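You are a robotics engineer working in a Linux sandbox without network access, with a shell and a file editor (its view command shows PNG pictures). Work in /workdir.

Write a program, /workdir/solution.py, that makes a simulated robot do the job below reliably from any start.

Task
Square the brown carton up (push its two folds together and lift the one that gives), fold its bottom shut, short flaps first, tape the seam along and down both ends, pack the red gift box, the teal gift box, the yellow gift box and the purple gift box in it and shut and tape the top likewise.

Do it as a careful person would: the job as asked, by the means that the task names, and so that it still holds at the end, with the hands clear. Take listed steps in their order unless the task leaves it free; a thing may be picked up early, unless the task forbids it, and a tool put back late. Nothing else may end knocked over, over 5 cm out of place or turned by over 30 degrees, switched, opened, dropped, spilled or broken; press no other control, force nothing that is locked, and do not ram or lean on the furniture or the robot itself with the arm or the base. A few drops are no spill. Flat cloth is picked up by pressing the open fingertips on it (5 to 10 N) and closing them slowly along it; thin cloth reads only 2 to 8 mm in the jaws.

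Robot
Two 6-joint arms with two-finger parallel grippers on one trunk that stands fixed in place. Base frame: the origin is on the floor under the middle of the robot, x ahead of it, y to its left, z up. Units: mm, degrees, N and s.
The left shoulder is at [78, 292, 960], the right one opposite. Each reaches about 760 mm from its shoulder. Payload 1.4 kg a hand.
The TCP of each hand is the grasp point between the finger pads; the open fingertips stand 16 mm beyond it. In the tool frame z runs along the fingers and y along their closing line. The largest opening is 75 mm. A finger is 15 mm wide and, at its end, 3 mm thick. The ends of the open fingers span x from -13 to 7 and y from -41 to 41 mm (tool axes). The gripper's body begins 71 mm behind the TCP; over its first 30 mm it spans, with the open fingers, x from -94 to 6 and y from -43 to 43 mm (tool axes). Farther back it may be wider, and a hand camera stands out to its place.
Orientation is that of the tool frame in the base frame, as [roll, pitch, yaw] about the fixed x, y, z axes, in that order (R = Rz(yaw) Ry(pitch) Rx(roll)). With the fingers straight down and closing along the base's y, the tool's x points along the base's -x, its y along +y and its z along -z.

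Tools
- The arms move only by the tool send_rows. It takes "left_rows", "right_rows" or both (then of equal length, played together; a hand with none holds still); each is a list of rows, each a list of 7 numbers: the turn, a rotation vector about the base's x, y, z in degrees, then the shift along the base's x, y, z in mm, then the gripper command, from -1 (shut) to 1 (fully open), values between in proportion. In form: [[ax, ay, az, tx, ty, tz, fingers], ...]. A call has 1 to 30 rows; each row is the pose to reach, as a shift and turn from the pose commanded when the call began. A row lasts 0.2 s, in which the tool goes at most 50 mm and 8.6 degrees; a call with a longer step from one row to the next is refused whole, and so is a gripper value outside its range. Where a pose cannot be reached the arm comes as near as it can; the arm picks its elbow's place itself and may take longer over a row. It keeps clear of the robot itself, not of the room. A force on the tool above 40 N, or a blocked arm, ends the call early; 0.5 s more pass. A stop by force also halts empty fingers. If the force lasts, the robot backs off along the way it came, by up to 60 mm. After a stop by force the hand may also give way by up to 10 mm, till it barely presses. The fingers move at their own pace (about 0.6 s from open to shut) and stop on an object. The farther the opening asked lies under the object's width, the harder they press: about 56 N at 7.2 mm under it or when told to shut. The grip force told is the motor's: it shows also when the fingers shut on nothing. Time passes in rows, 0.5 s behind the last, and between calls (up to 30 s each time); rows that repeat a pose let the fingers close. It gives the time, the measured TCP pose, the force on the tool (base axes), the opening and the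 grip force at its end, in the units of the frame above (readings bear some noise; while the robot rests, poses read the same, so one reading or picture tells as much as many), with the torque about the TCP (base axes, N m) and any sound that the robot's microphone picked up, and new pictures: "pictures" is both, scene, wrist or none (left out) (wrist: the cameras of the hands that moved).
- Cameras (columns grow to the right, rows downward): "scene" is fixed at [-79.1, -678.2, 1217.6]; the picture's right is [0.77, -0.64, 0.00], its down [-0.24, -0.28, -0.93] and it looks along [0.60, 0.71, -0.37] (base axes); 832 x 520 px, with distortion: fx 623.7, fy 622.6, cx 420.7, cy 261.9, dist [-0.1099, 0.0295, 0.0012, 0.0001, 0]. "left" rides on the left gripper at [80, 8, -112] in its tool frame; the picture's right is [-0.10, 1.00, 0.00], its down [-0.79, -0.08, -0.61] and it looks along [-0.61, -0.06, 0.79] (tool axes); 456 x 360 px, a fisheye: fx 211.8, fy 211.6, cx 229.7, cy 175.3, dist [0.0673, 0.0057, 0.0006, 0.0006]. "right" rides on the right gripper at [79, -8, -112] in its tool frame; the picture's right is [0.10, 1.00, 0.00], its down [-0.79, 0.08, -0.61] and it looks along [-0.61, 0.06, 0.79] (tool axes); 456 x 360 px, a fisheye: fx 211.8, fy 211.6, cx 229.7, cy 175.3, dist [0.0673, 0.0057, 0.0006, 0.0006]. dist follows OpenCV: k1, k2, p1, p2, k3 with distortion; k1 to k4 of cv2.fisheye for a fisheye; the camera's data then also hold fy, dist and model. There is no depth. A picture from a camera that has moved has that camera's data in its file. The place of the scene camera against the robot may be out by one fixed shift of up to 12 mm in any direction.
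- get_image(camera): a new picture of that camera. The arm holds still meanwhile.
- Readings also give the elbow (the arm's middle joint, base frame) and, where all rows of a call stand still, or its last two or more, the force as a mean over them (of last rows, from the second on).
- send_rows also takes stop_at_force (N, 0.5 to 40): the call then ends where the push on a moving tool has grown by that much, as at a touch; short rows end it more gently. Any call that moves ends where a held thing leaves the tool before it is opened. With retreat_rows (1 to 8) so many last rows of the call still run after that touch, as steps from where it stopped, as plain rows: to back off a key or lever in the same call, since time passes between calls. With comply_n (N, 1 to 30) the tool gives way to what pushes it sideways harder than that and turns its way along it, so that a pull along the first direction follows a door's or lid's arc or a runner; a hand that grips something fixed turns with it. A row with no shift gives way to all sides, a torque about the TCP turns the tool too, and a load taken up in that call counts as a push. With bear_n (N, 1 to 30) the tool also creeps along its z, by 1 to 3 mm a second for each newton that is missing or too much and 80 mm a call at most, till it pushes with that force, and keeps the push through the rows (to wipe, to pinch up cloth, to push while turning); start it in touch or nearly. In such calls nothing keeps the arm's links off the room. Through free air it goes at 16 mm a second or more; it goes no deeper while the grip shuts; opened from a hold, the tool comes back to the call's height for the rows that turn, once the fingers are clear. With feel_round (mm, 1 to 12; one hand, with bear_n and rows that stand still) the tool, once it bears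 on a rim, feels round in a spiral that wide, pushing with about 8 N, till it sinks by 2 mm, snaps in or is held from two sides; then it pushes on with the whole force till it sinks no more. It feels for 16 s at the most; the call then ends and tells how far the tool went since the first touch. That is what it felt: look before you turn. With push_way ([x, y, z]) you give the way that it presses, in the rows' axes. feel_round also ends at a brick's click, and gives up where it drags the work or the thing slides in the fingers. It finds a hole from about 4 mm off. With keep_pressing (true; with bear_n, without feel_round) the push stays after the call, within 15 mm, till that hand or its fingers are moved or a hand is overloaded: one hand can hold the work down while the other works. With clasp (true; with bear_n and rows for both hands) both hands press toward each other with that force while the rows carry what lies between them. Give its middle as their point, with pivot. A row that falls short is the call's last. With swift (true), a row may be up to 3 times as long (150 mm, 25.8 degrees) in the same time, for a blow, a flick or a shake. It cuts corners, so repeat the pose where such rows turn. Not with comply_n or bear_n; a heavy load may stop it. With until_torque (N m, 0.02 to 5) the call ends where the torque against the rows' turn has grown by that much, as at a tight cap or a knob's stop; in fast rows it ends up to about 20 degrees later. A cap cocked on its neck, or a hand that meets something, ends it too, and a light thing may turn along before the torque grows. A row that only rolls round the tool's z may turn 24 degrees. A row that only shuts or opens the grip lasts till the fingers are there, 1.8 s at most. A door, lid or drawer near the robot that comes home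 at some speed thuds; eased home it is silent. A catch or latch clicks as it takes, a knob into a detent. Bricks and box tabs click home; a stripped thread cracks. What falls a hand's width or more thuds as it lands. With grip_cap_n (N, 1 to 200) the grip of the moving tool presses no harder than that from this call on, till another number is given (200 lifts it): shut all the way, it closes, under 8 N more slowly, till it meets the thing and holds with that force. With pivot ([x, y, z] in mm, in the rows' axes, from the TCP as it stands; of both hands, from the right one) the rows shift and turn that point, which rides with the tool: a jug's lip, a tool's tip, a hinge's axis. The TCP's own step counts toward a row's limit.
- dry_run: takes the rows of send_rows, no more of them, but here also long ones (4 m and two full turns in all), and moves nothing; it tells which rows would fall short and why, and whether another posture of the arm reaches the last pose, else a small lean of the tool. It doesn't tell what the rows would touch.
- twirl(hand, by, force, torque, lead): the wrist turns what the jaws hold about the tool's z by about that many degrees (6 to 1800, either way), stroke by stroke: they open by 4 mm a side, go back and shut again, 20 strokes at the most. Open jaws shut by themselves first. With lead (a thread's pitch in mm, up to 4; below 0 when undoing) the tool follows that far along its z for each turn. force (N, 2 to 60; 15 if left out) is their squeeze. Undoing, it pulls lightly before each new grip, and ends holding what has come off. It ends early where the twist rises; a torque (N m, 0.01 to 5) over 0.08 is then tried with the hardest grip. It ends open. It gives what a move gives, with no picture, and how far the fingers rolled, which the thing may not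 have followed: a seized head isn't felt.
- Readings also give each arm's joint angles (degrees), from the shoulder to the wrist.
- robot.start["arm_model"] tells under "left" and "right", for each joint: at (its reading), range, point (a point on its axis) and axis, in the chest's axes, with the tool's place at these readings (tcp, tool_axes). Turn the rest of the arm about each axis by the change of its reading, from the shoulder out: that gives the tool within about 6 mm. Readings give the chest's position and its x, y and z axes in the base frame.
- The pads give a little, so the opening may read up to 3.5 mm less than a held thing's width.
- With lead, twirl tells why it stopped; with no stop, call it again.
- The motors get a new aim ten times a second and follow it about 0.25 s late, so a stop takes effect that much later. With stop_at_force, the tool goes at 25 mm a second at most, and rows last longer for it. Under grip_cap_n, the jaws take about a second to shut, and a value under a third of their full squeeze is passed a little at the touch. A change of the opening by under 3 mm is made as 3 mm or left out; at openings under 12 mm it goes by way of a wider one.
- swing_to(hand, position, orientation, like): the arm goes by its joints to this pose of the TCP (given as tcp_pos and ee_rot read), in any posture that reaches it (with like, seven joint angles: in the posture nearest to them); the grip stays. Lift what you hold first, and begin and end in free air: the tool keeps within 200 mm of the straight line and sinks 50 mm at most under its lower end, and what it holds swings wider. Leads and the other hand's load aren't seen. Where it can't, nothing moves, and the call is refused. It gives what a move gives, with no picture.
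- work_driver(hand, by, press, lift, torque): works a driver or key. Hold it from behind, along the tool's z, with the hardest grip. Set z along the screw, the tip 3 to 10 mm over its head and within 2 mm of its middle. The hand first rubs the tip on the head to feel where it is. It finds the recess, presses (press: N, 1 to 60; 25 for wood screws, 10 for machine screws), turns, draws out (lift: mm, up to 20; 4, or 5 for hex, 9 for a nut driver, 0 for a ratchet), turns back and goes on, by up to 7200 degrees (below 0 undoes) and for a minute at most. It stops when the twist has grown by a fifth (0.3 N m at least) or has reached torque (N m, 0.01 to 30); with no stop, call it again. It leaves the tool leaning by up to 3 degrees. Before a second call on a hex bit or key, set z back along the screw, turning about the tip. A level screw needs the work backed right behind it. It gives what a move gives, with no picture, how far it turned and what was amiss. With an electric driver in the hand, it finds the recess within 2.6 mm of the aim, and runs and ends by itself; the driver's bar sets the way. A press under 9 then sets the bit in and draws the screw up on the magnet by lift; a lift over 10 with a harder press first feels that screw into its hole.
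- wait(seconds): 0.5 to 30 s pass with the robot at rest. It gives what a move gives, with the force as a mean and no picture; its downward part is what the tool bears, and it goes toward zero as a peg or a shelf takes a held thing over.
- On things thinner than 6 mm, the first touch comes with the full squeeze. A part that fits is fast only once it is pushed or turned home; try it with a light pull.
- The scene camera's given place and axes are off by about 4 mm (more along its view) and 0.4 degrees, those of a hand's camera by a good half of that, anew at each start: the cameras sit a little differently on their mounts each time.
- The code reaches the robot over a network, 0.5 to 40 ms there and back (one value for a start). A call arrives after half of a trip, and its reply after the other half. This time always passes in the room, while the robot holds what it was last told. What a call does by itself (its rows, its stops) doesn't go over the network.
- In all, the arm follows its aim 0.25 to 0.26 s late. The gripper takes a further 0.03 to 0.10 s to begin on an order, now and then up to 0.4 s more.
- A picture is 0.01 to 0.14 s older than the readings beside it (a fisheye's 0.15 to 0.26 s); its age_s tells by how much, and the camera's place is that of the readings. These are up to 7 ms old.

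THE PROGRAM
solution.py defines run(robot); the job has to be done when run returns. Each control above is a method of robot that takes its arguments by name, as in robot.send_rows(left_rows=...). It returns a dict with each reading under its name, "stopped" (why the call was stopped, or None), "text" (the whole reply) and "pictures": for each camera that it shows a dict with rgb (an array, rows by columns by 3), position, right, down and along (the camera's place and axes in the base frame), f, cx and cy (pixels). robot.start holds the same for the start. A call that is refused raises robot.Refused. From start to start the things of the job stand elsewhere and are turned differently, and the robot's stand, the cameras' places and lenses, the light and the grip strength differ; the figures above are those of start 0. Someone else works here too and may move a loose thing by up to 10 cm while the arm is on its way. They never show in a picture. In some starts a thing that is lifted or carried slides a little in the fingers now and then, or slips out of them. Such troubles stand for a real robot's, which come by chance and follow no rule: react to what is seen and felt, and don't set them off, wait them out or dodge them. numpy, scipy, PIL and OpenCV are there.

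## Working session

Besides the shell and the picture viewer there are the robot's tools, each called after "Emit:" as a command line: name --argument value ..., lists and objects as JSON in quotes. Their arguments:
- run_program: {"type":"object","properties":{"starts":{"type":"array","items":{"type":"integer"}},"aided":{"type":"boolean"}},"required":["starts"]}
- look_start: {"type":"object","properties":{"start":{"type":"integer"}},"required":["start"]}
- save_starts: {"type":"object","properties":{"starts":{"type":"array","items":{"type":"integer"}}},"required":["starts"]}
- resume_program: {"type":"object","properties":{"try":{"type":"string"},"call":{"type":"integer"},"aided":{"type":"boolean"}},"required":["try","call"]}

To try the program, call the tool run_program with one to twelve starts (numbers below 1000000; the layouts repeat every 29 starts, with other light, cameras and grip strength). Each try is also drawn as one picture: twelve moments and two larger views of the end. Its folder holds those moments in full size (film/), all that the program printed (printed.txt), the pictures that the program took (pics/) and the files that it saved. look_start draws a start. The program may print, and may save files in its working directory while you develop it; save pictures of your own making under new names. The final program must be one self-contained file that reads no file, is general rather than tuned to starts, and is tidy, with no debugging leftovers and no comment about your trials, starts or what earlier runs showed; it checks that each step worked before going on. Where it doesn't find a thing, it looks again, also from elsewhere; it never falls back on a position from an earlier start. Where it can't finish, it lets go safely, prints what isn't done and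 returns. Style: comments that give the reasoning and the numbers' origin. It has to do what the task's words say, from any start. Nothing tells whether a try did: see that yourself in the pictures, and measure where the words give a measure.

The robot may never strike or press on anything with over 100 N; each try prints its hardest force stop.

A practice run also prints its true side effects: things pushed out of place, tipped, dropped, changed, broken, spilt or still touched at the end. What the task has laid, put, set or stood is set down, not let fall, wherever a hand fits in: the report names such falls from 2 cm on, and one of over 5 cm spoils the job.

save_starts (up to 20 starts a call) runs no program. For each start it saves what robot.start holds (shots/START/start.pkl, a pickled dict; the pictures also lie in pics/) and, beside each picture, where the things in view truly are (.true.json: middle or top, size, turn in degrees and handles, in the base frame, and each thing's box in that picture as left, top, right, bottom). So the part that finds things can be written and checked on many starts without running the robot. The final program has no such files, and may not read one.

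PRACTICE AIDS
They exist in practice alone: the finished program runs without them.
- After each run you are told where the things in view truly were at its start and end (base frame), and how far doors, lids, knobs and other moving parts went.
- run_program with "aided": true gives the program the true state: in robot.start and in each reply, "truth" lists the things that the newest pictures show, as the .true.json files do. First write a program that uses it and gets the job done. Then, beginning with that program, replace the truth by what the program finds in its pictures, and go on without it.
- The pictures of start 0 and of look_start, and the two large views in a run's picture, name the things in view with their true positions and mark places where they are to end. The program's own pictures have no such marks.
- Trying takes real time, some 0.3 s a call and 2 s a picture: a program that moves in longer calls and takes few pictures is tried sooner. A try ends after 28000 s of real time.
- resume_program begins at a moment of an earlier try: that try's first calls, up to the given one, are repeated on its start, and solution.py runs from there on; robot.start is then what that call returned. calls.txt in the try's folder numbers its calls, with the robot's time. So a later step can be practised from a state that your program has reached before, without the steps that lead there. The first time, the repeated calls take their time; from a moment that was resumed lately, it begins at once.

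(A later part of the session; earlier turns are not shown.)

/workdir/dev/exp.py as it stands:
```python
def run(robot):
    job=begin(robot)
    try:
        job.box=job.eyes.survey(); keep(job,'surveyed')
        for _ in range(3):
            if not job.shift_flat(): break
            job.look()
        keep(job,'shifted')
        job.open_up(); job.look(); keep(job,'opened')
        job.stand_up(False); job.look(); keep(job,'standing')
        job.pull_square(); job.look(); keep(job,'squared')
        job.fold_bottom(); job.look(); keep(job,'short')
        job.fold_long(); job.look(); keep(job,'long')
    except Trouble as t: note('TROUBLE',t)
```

```bash
cd /workdir && cat src/d_vision.py
```

```text
# ---------------------------------------------------------------- pictures

# Colours, with the grey table as white: ranges of the hue (degrees in the plane of log R/G and
# log B/G), of the distance from grey in that plane, and of the brightness over the table's.
COLOURS = {"brown": ((-72, -42), (0.26, 1.5), (0.1, 3)), "flat": ((-62, -46), (0.3, 0.8), (0.4, 1.08)),
           "wood": ((-80, -58), (0.2, 0.7), (0.6, 3)), "tape": ((-70, -52), (0.85, 2), (0.2, 3)),
           "red": ((-32, 8), (0.4, 9), (0.1, 3)), "teal": ((155, 205), (0.5, 9), (0.1, 3)),
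           "yellow": ((-92, -72), (0.95, 9), (0.2, 3)), "purple": ((32, 80), (0.5, 9), (0.1, 3)),
           "white": ((-200, 300), (-1, 0.14), (1.13, 3)), "grey": ((-200, 300), (-1, 0.11), (0.55, 1.2))}


def within(value, low, high, soft):
    return np.clip(np.minimum(value - low, high - value) / soft + 0.5, 0, 1)


def sample(image, uv):
    """The image at pixel places (..., 2); 0 outside it."""
    values = cv2.remap(image, uv.reshape(len(uv), -1, 2).astype(np.float32), None, cv2.INTER_LINEAR)
    return values.reshape(uv.shape[:-1] + image.shape[2:])


def to_pixels(lens, P):
    """Pixel places of points in the camera's frame."""
    k, r = lens["dist"], np.hypot(P[..., 0], P[..., 1]) + 1e-9
    if lens["model"] == "fisheye":
        t = np.minimum(np.arctan2(r, P[..., 2]), 1.7)
        t2 = t * t
        xy = P[..., :2] * (t * (1 + t2 * (k[0] + t2 * (k[1] + t2 * (k[2] + t2 * k[3])))) / r)[..., None]
    else:
        depth = np.maximum(P[..., 2], r / 1.5)  # the polynomial holds only inside the picture
        x, y, r2 = P[..., 0] / depth, P[..., 1] / depth, (r / depth) ** 2
        grow = 1 + r2 * (k[0] + r2 * (k[1] + r2 * k[4])) + 2 * (k[2] * y + k[3] * x)
        xy = np.stack([x * grow + k[3] * r2, y * grow + k[2] * r2], -1)
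    return xy * [lens["f"], lens["fy"]] + [lens["cx"], lens["cy"]]


def coarse_rays(lens):
    """The ray of every fourth pixel."""
    rows, columns = lens["rgb"].shape[:2]
    uv = np.stack(np.meshgrid(np.arange(1.5, columns, 4), np.arange(1.5, rows, 4)), -1)
    w = np.zeros_like(uv)
    for _ in range(12):  # w: the ray's direction round the axis, times its angle from it
        t = norm(w)[..., None]
        rays = np.concatenate([w * np.sinc(t / np.pi), np.cos(t)], -1)
        w += 0.7 * (uv - to_pixels(lens, rays)) / lens["f"]
    return rays


def told_pose(picture):
    axes = np.array([picture["right"], picture["down"], picture["along"]]).T
    return np.array(picture["position"], float), Rotation.from_matrix(axes).as_matrix()


TABLE_SPOTS = np.array([(x, y, TABLE) for x in range(450, 800, 12) for y in range(-600, 380, 12)])


class Camera:
    """A camera that is fixed, or rides on an arm. `error` is its turn and shift on its mount."""

    def __init__(self, picture, arm=None, tool=(ZERO, np.eye(3))):
        position, axes = told_pose(picture)
        self.position, self.axes = (position - tool[0]) @ tool[1], tool[1].T @ axes
        self.arm, self.rays, self.table = arm, coarse_rays(picture), None
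        self.error = Guess(np.zeros(6), np.repeat([0.25, 2] if arm else [0.4, 6], 3))

    def guesses(self):
        return [self.error] + ([self.arm.mounting, self.arm.offset] if self.arm else [])


class View:
    """A picture, and where its camera truly was.

    `joints` are the arm's angles without their offsets, and `balls` the robot's body. `stray` is
    the turn and shift of the hand that the arm's model leaves unexplained."""

    def __init__(self, camera, picture, joints, balls):
        self.camera, self.lens, self.joints, self.colours = camera, picture, joints, {}
        self.stray = Guess(np.zeros(6), np.repeat([0.2, 1.5] if camera.arm else [0, 0], 3))
        self.aim()
        self.mask(balls)
        self.balance()

    def aim(self):
        camera, stray, error = self.camera, self.stray.value, self.camera.error.value
        p, R = camera.arm.forward(self.joints + camera.arm.offset.value) if camera.arm else (ZERO, np.eye(3))
        self.tcp, R = p + stray[3:], turn(stray[:3]) @ R
        self.position, self.axes = self.tcp + R @ (camera.position + error[3:]), R @ camera.axes @ turn(error[:3])

    def slopes(self, guess):
        """The camera's turn (radians) and shift per unit of each of the guess's numbers."""
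        position, axes, rows = self.position, self.axes, []
        for step in 0.1 * np.eye(len(guess.value)):
            guess.value += step
            self.aim()
            guess.value -= step
            rows.append(np.r_[np.radians(rotvec(self.axes @ axes.T)), self.position - position] / 0.1)
        self.aim()
        return np.array(rows)

    def project(self, P):
        return to_pixels(self.lens, (P - self.position) @ self.axes)

    def mask(self, balls):
        """Marks as usable what the robot doesn't hide."""
        rays, offsets = self.camera.rays, (balls[:, :3] - self.position) @ self.axes
        apart = norm(offsets) > balls[:, 3] + 12  # all but the camera's own
        offsets, radii = offsets[apart], balls[apart, 3]
        hidden = (rays @ unit(offsets).T > np.sqrt(1 - (radii / norm(offsets)) ** 2)).any(-1) | (rays[..., 2] < cosd(60))
        free = cv2.erode((~hidden).astype(np.float32), np.ones((3, 3)))
        self.usable = cv2.resize(free, self.lens["rgb"].shape[1::-1])

    def balance(self):
        """Takes out the colour cast, which a camera's first picture of the table shows."""
        image = cv2.GaussianBlur(self.lens["rgb"].astype(np.float32), (0, 0), 0.7)
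        if self.camera.table is None:
            uv = self.project(TABLE_SPOTS)
            seen = sample(image, uv)
            pale = (sample(self.usable, uv) > 0.5) & (np.ptp(seen, axis=1) < 0.3 * seen.mean(1)) & (seen.mean(1) > 60)
            self.camera.table = np.median(seen[pale] if pale.sum() > 30 else image.reshape(-1, 3), 0)
        self.image = image / self.camera.table
        red, green, blue = np.log(np.moveaxis(self.image, -1, 0) + 0.05)
        self.hue = wrap(np.degrees(np.arctan2(blue - green, red - green)) - 60) + 60
        self.chroma, self.brightness = np.hypot(red - green, blue - green), self.image.mean(-1)

    def colour(self, name):
        """How well each pixel has this colour, from 0 to 1."""
        if name not in self.colours:
            hue, chroma, brightness = COLOURS[name]
            self.colours[name] = within(self.hue, *hue, 6) * within(self.chroma, *chroma, 0.08) * within(self.brightness, *brightness, 0.08)
        return self.colours[name]

    def contrast(self, name, inside, outside):
        """By how much the points inside have this colour more than those outside, summed over the last axis."""
        a, b = self.project(inside), self.project(outside)
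        return ((sample(self.colour(name), a) - sample(self.colour(name), b)) * sample(self.usable, a) * sample(self.usable, b)).sum(-1)


def hits(origin, rays, blocks):
    """How far each ray goes until it meets one of the blocks."""
    nearest = np.full(len(rays), np.inf)
    for block in blocks:
        start, step = (origin - block.centre) @ block.axes, 1 / (rays @ block.axes + 1e-12)
        middle, half = -start * step, block.half * np.abs(step)
        enter, leave = (middle - half).max(1), (middle + half).min(1)
        nearest = np.minimum(nearest, np.where((enter < leave) & (leave > 0), enter, np.inf))
    return nearest


def outline(view, blocks, others):
    """Points on the blocks' silhouette that the others leave in view: their block, place in it, and outward normal."""
    index, local, direction = [], [], []
    for k, block in enumerate(blocks):
        eye = (view.position - block.centre) @ block.axes
        for i, j, m in ((0, 1, 2), (1, 2, 0), (2, 0, 1)):
            count = int(min(block.half[i] / 4, 12 + block.half[i] / 20))
            for a, b in ((1, 1), (1, -1), (-1, 1), (-1, -1)):
                if count and (a * eye[j] > block.half[j]) != (b * eye[m] > block.half[m]):  # one face shows, the other doesn't
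                    points = np.empty((count, 3))
                    points[:, i], points[:, j], points[:, m] = (2 * np.arange(count) + 1) / count - 1, a, b
                    index += [k] * count
                    local.append(points)
                    direction += [block.axes[:, i]] * count
    index, local = np.array(index), np.vstack(local)
    rays = placed(blocks, index, local) - view.position
    normals = unit(np.cross(rays, direction))
    normals *= np.sign((normals * (placed(blocks, index, local) - placed(blocks, index, 0 * local))).sum(1))[:, None]
    pixel = normals / view.lens["f"]
    keep = np.ones(len(index), bool)
    for out in (0.3, 3):
        keep &= np.isinf(hits(view.position, unit(rays) + out * pixel, blocks))
    keep &= np.isfinite(hits(view.position, unit(rays) - 3 * pixel, blocks))
    for out in (-3, 3):
        keep &= hits(view.position, unit(rays) + out * pixel, others) > norm(rays) - 12
    return index[keep], local[keep], np.array(direction)[keep], normals[keep]


def placed(blocks, index, local):
    centres, axes = np.array([b.centre for b in blocks]), np.array([b.axes * b.half for b in blocks])
    return centres[index] + np.einsum("nij,nj->ni", axes[index], local)


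Edges = namedtuple("Edges", "view thing index local found normal sought")


def find_edges(view, thing, blocks, others, reach):
    """Seeks the thing's outline within `reach` pixels of where its blocks are."""
    index, local, direction, outward = outline(view, blocks, others)
    if not len(index):
        return None
    points = placed(blocks, index, local)
    uv = view.project(points)
    normal = unit(view.project(points + direction) - uv)[:, ::-1] * [1, -1]
    normal *= np.sign((normal * (view.project(points + outward) - uv)).sum(1))[:, None]
    steps = np.arange(-reach - 3, reach + 3.1, 0.5)
    line = uv[:, None] + normal[:, None] * steps[:, None]
    rgb, colour, usable = (sample(image, line) for image in (view.image, view.colour(thing.colour), view.usable))
    contrast = norm(rgb[:, 8:-4] - rgb[:, 4:-8]) / (0.4 + rgb[:, 6:-6].mean(-1))
    strength = contrast * np.maximum(colour[:, :-12], colour[:, 2:-10]) * (1 - 0.6 * colour[:, 12:]) * usable[:, :-12] * usable[:, 12:]
    rows, k = np.arange(len(uv)), (strength * np.exp(-0.5 * (steps[6:-6] / reach) ** 2))[:, 1:-1].argmax(1) + 1
    for _ in range(2):  # up to the contrast's own peak
        k = np.clip(k + np.argmax([contrast[rows, k + d] for d in (-1, 0, 1)], 0) - 1, 1, contrast.shape[1] - 2)
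    before, peak, after = (contrast[rows, k + d] for d in (-1, 0, 1))
    offset = steps[k + 6] + 0.25 * (after - before) / np.maximum(2 * peak - before - after, 1e-6)
    sought = usable[:, len(steps) // 2 - 5:len(steps) // 2 + 6].min(1) > 0.5
    good = sought & (strength[rows, k] > 0.04) & (peak >= np.maximum(before, after))
    return Edges(view, thing, index[good], local[good], (uv + normal * offset[:, None])[good], normal[good], sought.sum())


class Thing:
    """Something to be fitted to pictures: shape(*pose) gives its blocks; a pose starts with x, y and yaw."""

    def __init__(self, shape, colour, pose, spread=(15, 15, 10)):
        self.shape, self.colour, self.pose = shape, colour, Guess(pose, spread)
        self.sought = self.seen = self.fit = 0  # points of the outline in view, those found, and their share

    def blocks(self):
        return self.shape(*self.pose.value)

    def found(self):
        return self.fit > 0.4 and self.seen > 12


def rim(view, blocks, count=60):
    """At most so many points of the silhouette, and their outward normals."""
    index, local, _, normals = outline(view, blocks, ())
    some = np.unique(np.linspace(0, len(index), count, endpoint=False).astype(int))[:len(index)]
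    return placed(blocks, index[some], local[some]), normals[some]


def search(views, thing, span, turns, step):
    """Puts the thing where its colour ends best along its outline, within `span` (x, y) of where it is."""
    x, y, yaw, *rest = thing.pose.value
    shifts = np.array([(a, b, 0) for a in np.arange(-span[0], span[0] + 1, step) for b in np.arange(-span[1], span[1] + 1, step)], np.float32)
    scores = np.zeros((len(turns), len(shifts)))
    for score, by in zip(scores, turns):
        blocks = thing.shape(x, y, yaw + by, *rest)
        for view in views:
            points, normals = rim(view, blocks, 40)
            if len(points):
                score += view.contrast(thing.colour, *(shifts[:, None] + np.float32(points + side * step * normals) for side in (-0.8, 0.8)))
    i, j = np.unravel_index(scores.argmax(), scores.shape)
    thing.pose.value[:3] = thing.pose.mean[:3] = x + shifts[j, 0], y + shifts[j, 1], yaw + turns[i]
    note('search', thing.colour, thing.pose.value[:3], scores.max() / len(views))  # DEV


def align(view, things, doubt):
    """Finds, by random tries, the stray that makes a picture from an uncalibrated hand match the things."""
    rng, best = np.random.default_rng(0), np.zeros(6)
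    rims = [(t.colour, *rim(view, t.blocks(), 100)) for t in things]
    for depth, share in ((14, 1), (8, 0.4), (4, 0.2)):
        tries = best + rng.normal(0, doubt * share * np.repeat([3.5, 8], 3), (2000, 6))
        moved = lambda P: (P - view.tcp - tries[:, None, 3:]) @ turn(tries[:, :3]) + view.tcp
        score = sum(view.contrast(colour, moved(P - depth * n), moved(P + depth * n)) for colour, P, n in rims)
        best = tries[np.argmax(score - (tries ** 2 @ np.repeat([0.04, 0.01], 3)))]
    view.stray.value += best
    view.aim()


def refine(views, things, free, others=(), reaches=(10, 6, 3, 3)):
    """Fits the things' outlines to the pictures by changing the guesses in `free`, in robust Gauss-Newton steps."""
    ends = np.cumsum([0] + [len(g.value) for g in free])
    columns = {g: slice(a, b) for g, a, b in zip(free, ends, ends[1:])}
    spread = np.concatenate([[], *(g.spread for g in free)])

    def misses(e, P):
        return ((e.view.project(P) - e.found) * e.normal).sum(1)

    for reach in reaches:
        blocks = {t: t.blocks() for t in things}
        moved = {t: [t.shape(*(t.pose.value + step)) for step in 0.1 * np.eye(len(t.pose.value))] for t in things if t.pose in columns}
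        edges, miss, slopes = [], [np.zeros(0)], [np.zeros((0, ends[-1]))]
        for view in views:
            twists = {g: view.slopes(g) for g in (view.stray, *view.camera.guesses()) if g in columns}
            for t in things:
                e = find_edges(view, t, blocks[t], [*others, *(b for u in things if u is not t for b in blocks[u])], reach)
                if e is None:
                    continue
                P = placed(blocks[t], e.index, e.local)
                gradient = np.array([misses(e, P + a / 2) - misses(e, P - a / 2) for a in np.eye(3)]).T
                rows = np.zeros((len(P), ends[-1]))
                if t in moved:
                    rows[:, columns[t.pose]] = np.array([((placed(b, e.index, e.local) - P) * gradient).sum(1) for b in moved[t]]).T / 0.1
                for g, twist in twists.items():
                    rows[:, columns[g]] = -np.c_[np.cross(P - view.position, gradient), gradient] @ twist.T
                edges, miss, slopes = edges + [e], miss + [misses(e, P)], slopes + [rows * spread]
        miss, slopes, step = np.concatenate(miss), np.vstack(slopes), np.zeros(ends[-1])
        drift = np.concatenate([[], *(g.value - g.mean for g in free)]) / np.maximum(spread, 1e-9)
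        for scale in np.geomspace(reach / 2, max(reach / 8, 0.6), 8):
            # Neighbouring points err together, so each counts as if it were a pixel and a half off.
            weighted = slopes.T / (1 + ((miss + slopes @ step) / scale) ** 2) / 1.5 ** 2
            step = -np.linalg.solve(weighted @ slopes + np.eye(len(step)), weighted @ miss + drift)
        for g in free:
            g.value += (step * spread)[columns[g]]
        for view in views:
            view.aim()
    for t in things:
        mine, blocks = [e for e in edges if e.thing is t], t.blocks()
        t.seen = sum((np.abs(misses(e, placed(blocks, e.index, e.local))) < 1.5).sum() for e in mine)
        t.sought = sum(e.sought for e in mine)
        t.fit = t.seen / max(t.sought, 1)
    LAST[:] = views, things, edges, np.median(np.abs(miss + slopes @ step)) if len(miss) else 9  # DEV
```

```bash
cd /workdir && ls runs/067_start34 runs/067_start34/film | head -80; sed -n '/KEPT squared/,$p' runs/067_start34/say.txt | grep -v "^search\|locate\|^check"; echo; sed -n '/KEPT squared/,$p' runs/067_start49/say.txt | grep -v "^search\|locate\|^check"
```

```text
runs/067_start34:
calls.txt
film
film.png
look102.jpg
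look121.jpg
look137.jpg
look53.jpg
look65.jpg
look86.jpg
pics
printed.txt
say.txt
sight106.jpg
sight125.jpg
sight141.jpg
sight43.jpg
sight55.jpg
sight69.jpg
sight89.jpg
solution.py
state.pkl
take10.pkl
take100.pkl
take101.pkl
take102.pkl
take105.pkl
take106.pkl
take119.pkl
take12.pkl
take120.pkl
take121.pkl
take124.pkl
take125.pkl
take135.pkl
take136.pkl
take137.pkl
take140.pkl
take141.pkl
take15.pkl
take17.pkl
take19.pkl
take2.pkl
take21.pkl
take23.pkl
take25.pkl
take27.pkl
take29.pkl
take3.pkl
take31.pkl
take34.pkl
take36.pkl
take38.pkl
take4.pkl
take40.pkl
take43.pkl
take51.pkl
take52.pkl
take53.pkl
take55.pkl
take6.pkl
take63.pkl
take64.pkl
take65.pkl
take68.pkl
take69.pkl
take8.pkl
take84.pkl
take85.pkl
take86.pkl
take89.pkl

runs/067_start34/film:
00_0s.png
01_13s.png
02_35s.png
03_59s.png
04_78s.png
05_94s.png
06_116s.png
=== KEPT squared at call 122
both [13.94 1 35 26.36] 7.9 10.0 0.0 -15.0 [[-0.5 0.65 -0.57] [0.33 -0.47 -0.82]] [[-0.69 -0.65 -0.32] [0.28 0.17 -0.95]]
travel {'right': (966, 0), 'left': (291, 31)}
123 232s l(-150,2,95) e(-1,3,1) F(0,0,0) o0 r(164,8,62) e(14,23,-32) F(0,-1,1) o0  
sight [-0.1 -0.   0.  -1.2  0.3  2. ] [ 0.  -0.  -0.1  0.8  0.4  2.2] [ 0.   0.   0.2 -0.1 -0.2 -0.4 -0.2 -0.5] 93 194
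126 234s l(-145,1,48) e(-1,2,4) F(1,0,-2) o0 r(145,-16,41) e(1,-2,-3) F(0,0,1) o0  
127 236s l(-105,7,22) e(-20,6,-13) F(6,0,-4) o0 r(95,-17,36) e(11,-1,1) F(-5,0,-3) o0  
128 239s l(-105,6,0) e(-37,5,-6) F(6,-1,-8) o0 r(94,-15,29) e(26,1,23) F(-4,2,-11) o0  
129 241s l(-102,5,-1) e(-29,5,20) F(7,-1,-14) o0 r(110,-7,11) e(37,9,31) F(-3,3,-14) o0  
130 243s l(-101,5,-2) e(-20,5,29) F(8,-2,-19) o0 r(120,-4,0) e(40,12,32) F(-4,4,-15) o0  
131 245s l(-101,5,-4) e(-18,4,30) F(8,-2,-23) o0 r(119,-4,-2) e(36,11,32) F(-6,4,-18) o0  
132 255s  
133 258s l(-77,4,102) e(-2,4,2) F(0,0,-1) o0 r(80,-19,101) e(5,-3,1) F(-1,0,0) o0  
travel {'left': (655, 28), 'right': (440, 39)}
134 262s l(-420,57,76) e(0,0,0) F(0,0,0) o75 r(-148,-150,79) e(2,0,2) F(-1,0,-2) o75  
LOOK 84 [ 458.4 -158.   -55.5   83.9   90.    89.9    0.1    1.1] up
   err [-0.1 -1.   1.1] -0.8 corner 83.3 LBF=15 RBF=26
138 264s  
=== KEPT short at call 138
both [0.95 17 13 28.04] 20.9 10.0 0.0 0.0 [[-0.84 -0.54 -0.08] [0.41 -0.53 -0.74]] [[-0.4 -0.58 -0.71] [0.35 0.62 -0.7]]
travel {'right': (514, 37), 'left': (653, 7)}
139 269s l(-17,-108,120) e(-1,2,2) F(0,0,0) o0 r(15,110,117) e(-1,-1,-2) F(0,-1,0) o0  
sight [-0.1 -0.  -0.1 -3.8 -2.6  3. ] [ 0.   0.  -0.  -0.5 -0.2  4.4] [ 0.   0.   0.6 -0.3  0.   0.  -0.4 -0.3] 84 109
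142 271s l(-16,-111,85) e(0,-1,-3) F(0,0,1) o0 r(16,109,85) e(0,-1,-3) F(0,-1,1) o0  
143 272s l(-16,-102,73) e(0,1,-2) F(-1,0,1) o0 r(15,103,74) e(-1,1,-1) F(0,-1,1) o0  
144 274s l(-18,-98,68) e(-2,-3,4) F(1,3,-5) o0 r(14,95,67) e(-2,0,4) F(0,-3,-5) o0  
145 276s l(-17,-96,69) e(-1,-20,7) F(1,5,-6) o0 r(14,87,68) e(-2,12,6) F(0,-6,-5) o0  
146 277s l(-19,-98,68) e(-3,-41,14) F(2,8,-7) o0 r(21,82,69) e(5,25,14) F(0,-10,-4) o0  
147 280s l(-19,-98,68) e(-3,-60,29) F(4,13,-12) o0 r(32,79,69) e(16,41,30) F(-1,-15,-7) o0  
148 282s l(-16,-98,79) e(0,-70,55) F(8,16,-18) o0 r(35,91,76) e(19,63,53) F(-1,-22,-8) o0 stopped in row 7 (left hand): the arm was blocked (hand on something outside); the commanded pose is now the measured one 
CUT stopped in row 7 (left hand): the arm was blocked (hand on something outside); the commanded pose is now the measured one None
149 283s l(-30,-101,86) e(1,-2,1) F(0,0,0) o0 r(40,78,85) e(0,0,0) F(0,0,0) o0  
150 284s r(39,79,85) e(-2,1,0) F(0,0,0) o0  
TROUBLE a move was cut short: stopped in row 7 (left hand): the arm was blocked (hand on something outside); the commanded pose is now the measured one

=== KEPT squared at call 112
both [18.25 0 30 32.02] 5.5 9.6 0.0 -30.0 [[-0.49 0.62 -0.61] [0.41 -0.45 -0.79]] [[-0.74 -0.63 -0.22] [0.21 0.09 -0.97]]
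travel {'right': (715, 9), 'left': (313, 31)}
113 224s l(-150,0,94) e(0,1,0) F(0,0,0) o0 r(187,26,62) e(37,54,-32) F(-1,-2,2) o0  
sight [-0.   0.  -0.  -2.   0.1  2.1] [-0.   0.1  0.  -5.6  4.6 -2. ] [ 0.   0.  -0.  -1.6  0.   0.4  0.2 -0.6] 74 137
TROUBLE a place is out of the right hand's reach
```

```bash
cd /workdir && ls dev/src_v1; grep -n "def fold_short" -A42 dev/src_v1/*steps*.py | cut -c1-200 | head -60; ls runs | tail -14; cat dev/fake.py dev/build.py dev/s.sh
```

```text
a_geometry.py
b_motion.py
c_things.py
d_vision.py
f_steps.py
316:    def fold_short(self, folds):
317-        """Push both short flaps in with the shut fingertips, by {hand: angle}; returns their ways."""
318-        arms, box = self.arms, self.box
319-        lean = {"left": 0.12, "right": 0}  # share of the flap's turn that the hand follows
320-
321-        def place(h, fold, n, out):
322-            hinge, outward, normal = box.flap(SHORT, SIDE[h], fold)
323-            return hinge + 44 * outward + out * normal + n * box.N, turn(-box.N * SIDE[h] * fold * lean[h]), normal
324-
325-        def ranking(h, n):
326-            s, stops = SIDE[h], []
327-            for share, out, up in ((0, 32, 0), (0.3, 4, 0), (0.7, 4, 0), (1.02, 4, 0)):
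328-                p, T, _ = place(h, share * folds[h], n, out)
329-                flap = box.but(flaps=(share * folds[h],) * 2 + (0, 0)).panels()[1, SHORT, s]
330-                stops.append(Stop(p + up * Z, T, self.around() + box.blocks((1, SHORT, -1), (1, SHORT, 1)), [flap]))
331-            return rank(h, stops, lambda G: angle(G[..., 2], -Z - 0.4 * s * box.U) ** 2 / 200 + abs(n) / 10, keep=600, want=14)
332-
333-        chosen, aside = choose_both(**{h: merged({n: ranking(h, n) for n in (-30, -15, 0, 15)}) for h in SIDE})
334-
335-        def ways(share, out=4, up=0, effort=1):
336-            result = {}
337-            for h in SIDE:
338-                p, T, normal = place(h, share * folds[h], aside[h], out)
339-                result[h] = Way(p + up * Z, T @ chosen[h], 0, -normal * effort * 5.3 * min(share * 8, 1))
340-            return result
341-
342-        self.travel(**ways(0, 38, 50))
343-        arms.go(ways(0, 32), learn=0.8)
344-        for first, last in ((0, 0.3), (0.3, 0.6), (0.6, 0.85), (0.85, 0.97), (0.97, 1)):
345-            arms.go(together([ways(f) for f in np.linspace(first, last, 4)]), pace=11, learn=0.5)
346-            self.eyes.peek()  # DEV
347-        arms.wait(9)
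348-        return ways
349-
350-    def ramps(self, signs, stops_of=None):
351-        """Hand orientations to fold the long flaps {hand: sign}, and a function for their ways."""
352-        box = self.box
353-        rankings = {}
354-        for h, sign in signs.items():
355-            inward, stops = -sign * box.N, []
356-            for fold, up in ((0, 40), (0, 0), (30, 0), (60, 0), (90, 0)):
357-                panels = box.but(flaps=(90, 90, fold, fold)).panels()
358-                stops.append(Stop(ramp_place(box, sign, SIDE[h] * 8, 42, fold, up), np.eye(3), self.around(), [panels[1, LONG, -1], panels[1, LONG, 1], box.hull()]))
057_start20
058_start20
059_start20
060_start20
061_start20
062_start20
063_start20
064_start20
065_start18
065_start20
065_start4
066_start4
067_start34
067_start49
"kinematic stand-in for the robot: checks reach of an experiment without the simulator"
import sys,os,pickle,time; sys.path.insert(0,'/workdir/dev')
import lib; from lib import *
lib.FAKE=True; lib._out=sys.stdout
class F:
    class Refused(Exception): pass
    def __init__(s,i=20):
        s.start=pickle.load(open(f'/workdir/shots/{i}/start.pkl','rb')); s.r=dict(s.start); s.r['stopped']=None; s.t=0
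        s.p={h:(np.array(s.start[h+'_tcp_pos']),Rotation.from_euler('xyz',s.start[h+'_ee_rot'],degrees=True).as_matrix()) for h in SIDE}
    def send_rows(s,left_rows=None,right_rows=None,**k):
        r=dict(s.r); s.t+=.2*len(left_rows or right_rows)+.5; r['clock']=s.t
        assert not(left_rows and right_rows) or len(left_rows)==len(right_rows)
        for h,rows in (('left',left_rows),('right',right_rows)):
            if rows:
                last=s.p[h]
                for w in rows:
                    p,R=s.p[h][0]+w[3:6],turn(w[:3])@s.p[h][1]; q,m=inverse(h,p,R)
                    if m<0: print('ROW OUT',h,p,q)
                    if norm(p-last[0])>50 or norm(rotvec(R@last[1].T))>8.6: print('ROW LONG',h,norm(p-last[0]),norm(rotvec(R@last[1].T)))
                    last=p,R
                s.p[h]=(p,R); r[h+'_tcp_pos']=list(p); r[h+'_ee_rot']=list(Rotation.from_matrix(R).as_euler('xyz',degrees=True)); r[h+'_opening']=(w[6]+1)*37.5
        a=getattr(s,'arms',None)
        for h in SIDE if a else ():   # pretend that the world pushes back exactly
            w=a.way[h]; q=inverse(h,*s.p[h])[0]; q=q-np.degrees(a.torque(h,a.solve(h,w)[0],w.point,w.force)/STIFFNESS); p,R=forward(h,q)
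            r[h+'_tcp_pos']=list(p); r[h+'_ee_rot']=list(Rotation.from_matrix(R).as_euler('xyz',degrees=True))
            if norm(p-s.p[h][0])>100: print('LAG',h,norm(p-s.p[h][0]).round())
        s.r=r; return r
    def wait(s,seconds): s.t+=seconds; return s.r
    def swing_to(s,**k): return s.r
    def get_image(s,camera): return {'pictures':s.start['pictures'],'truth':[]}
def quiet():
    lib.Arms.log=lambda s:None; lib.TruthEyes.peek=lambda s,*a:None
"build.py [final|dev] : concatenates src/*.py (and dev/harness.py + dev/exp.py) into solution.py"
import sys,glob,re
mode=sys.argv[1] if len(sys.argv)>1 else 'dev'
src='\n\n'.join(open(f).read() for f in sorted(glob.glob('/workdir/src/[a-z]_*.py')))
if mode=='final':
    src='\n'.join(l for l in src.split('\n') if not l.rstrip().endswith('# DEV'))
    open('/workdir/solution.py','w').write(src)
else:
    open('/workdir/dev/lib.py','w').write("import os\nos.environ['OMP_NUM_THREADS']=os.environ['OPENBLAS_NUM_THREADS']='1'\n"+src+'\n\n'+open('/workdir/dev/harness.py').read())
    open('/workdir/solution.py','w').write(open('/workdir/dev/lib.py').read()+'\n\n'+open('/workdir/dev/exp.py').read())
cat $(ls -d /workdir/runs/* | tail -1)/say.txt | sed -E 's/ ?[A-Z]{3}=-?0\.[0-9]//g; s/ ?(BW|LW)=[0-9.]+//g' | uniq
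```

```bash
cd /workdir && for r in runs/06[0-2]*; do echo $r; grep -n "def fold_short" -A10 $r/solution.py | grep "return hinge"; done; grep -n "KEPT" runs/06[0-2]*/say.txt
```

```text
runs/060_start20
911-            return hinge + 44 * outward + out * normal + n * box.N, turn(-box.N * SIDE[h] * fold * lean[h]), normal
runs/061_start20
912-            return hinge + 44 * outward + out * normal + n * box.N, turn(-box.N * SIDE[h] * fold * lean[h]), normal
runs/062_start20
912-            return hinge + 44 * outward + out * normal + n * box.N, turn(-box.N * SIDE[h] * fold * lean[h]), normal
runs/061_start20/say.txt:33:=== KEPT corner at call 171
runs/062_start20/say.txt:30:=== KEPT put at call 197
```

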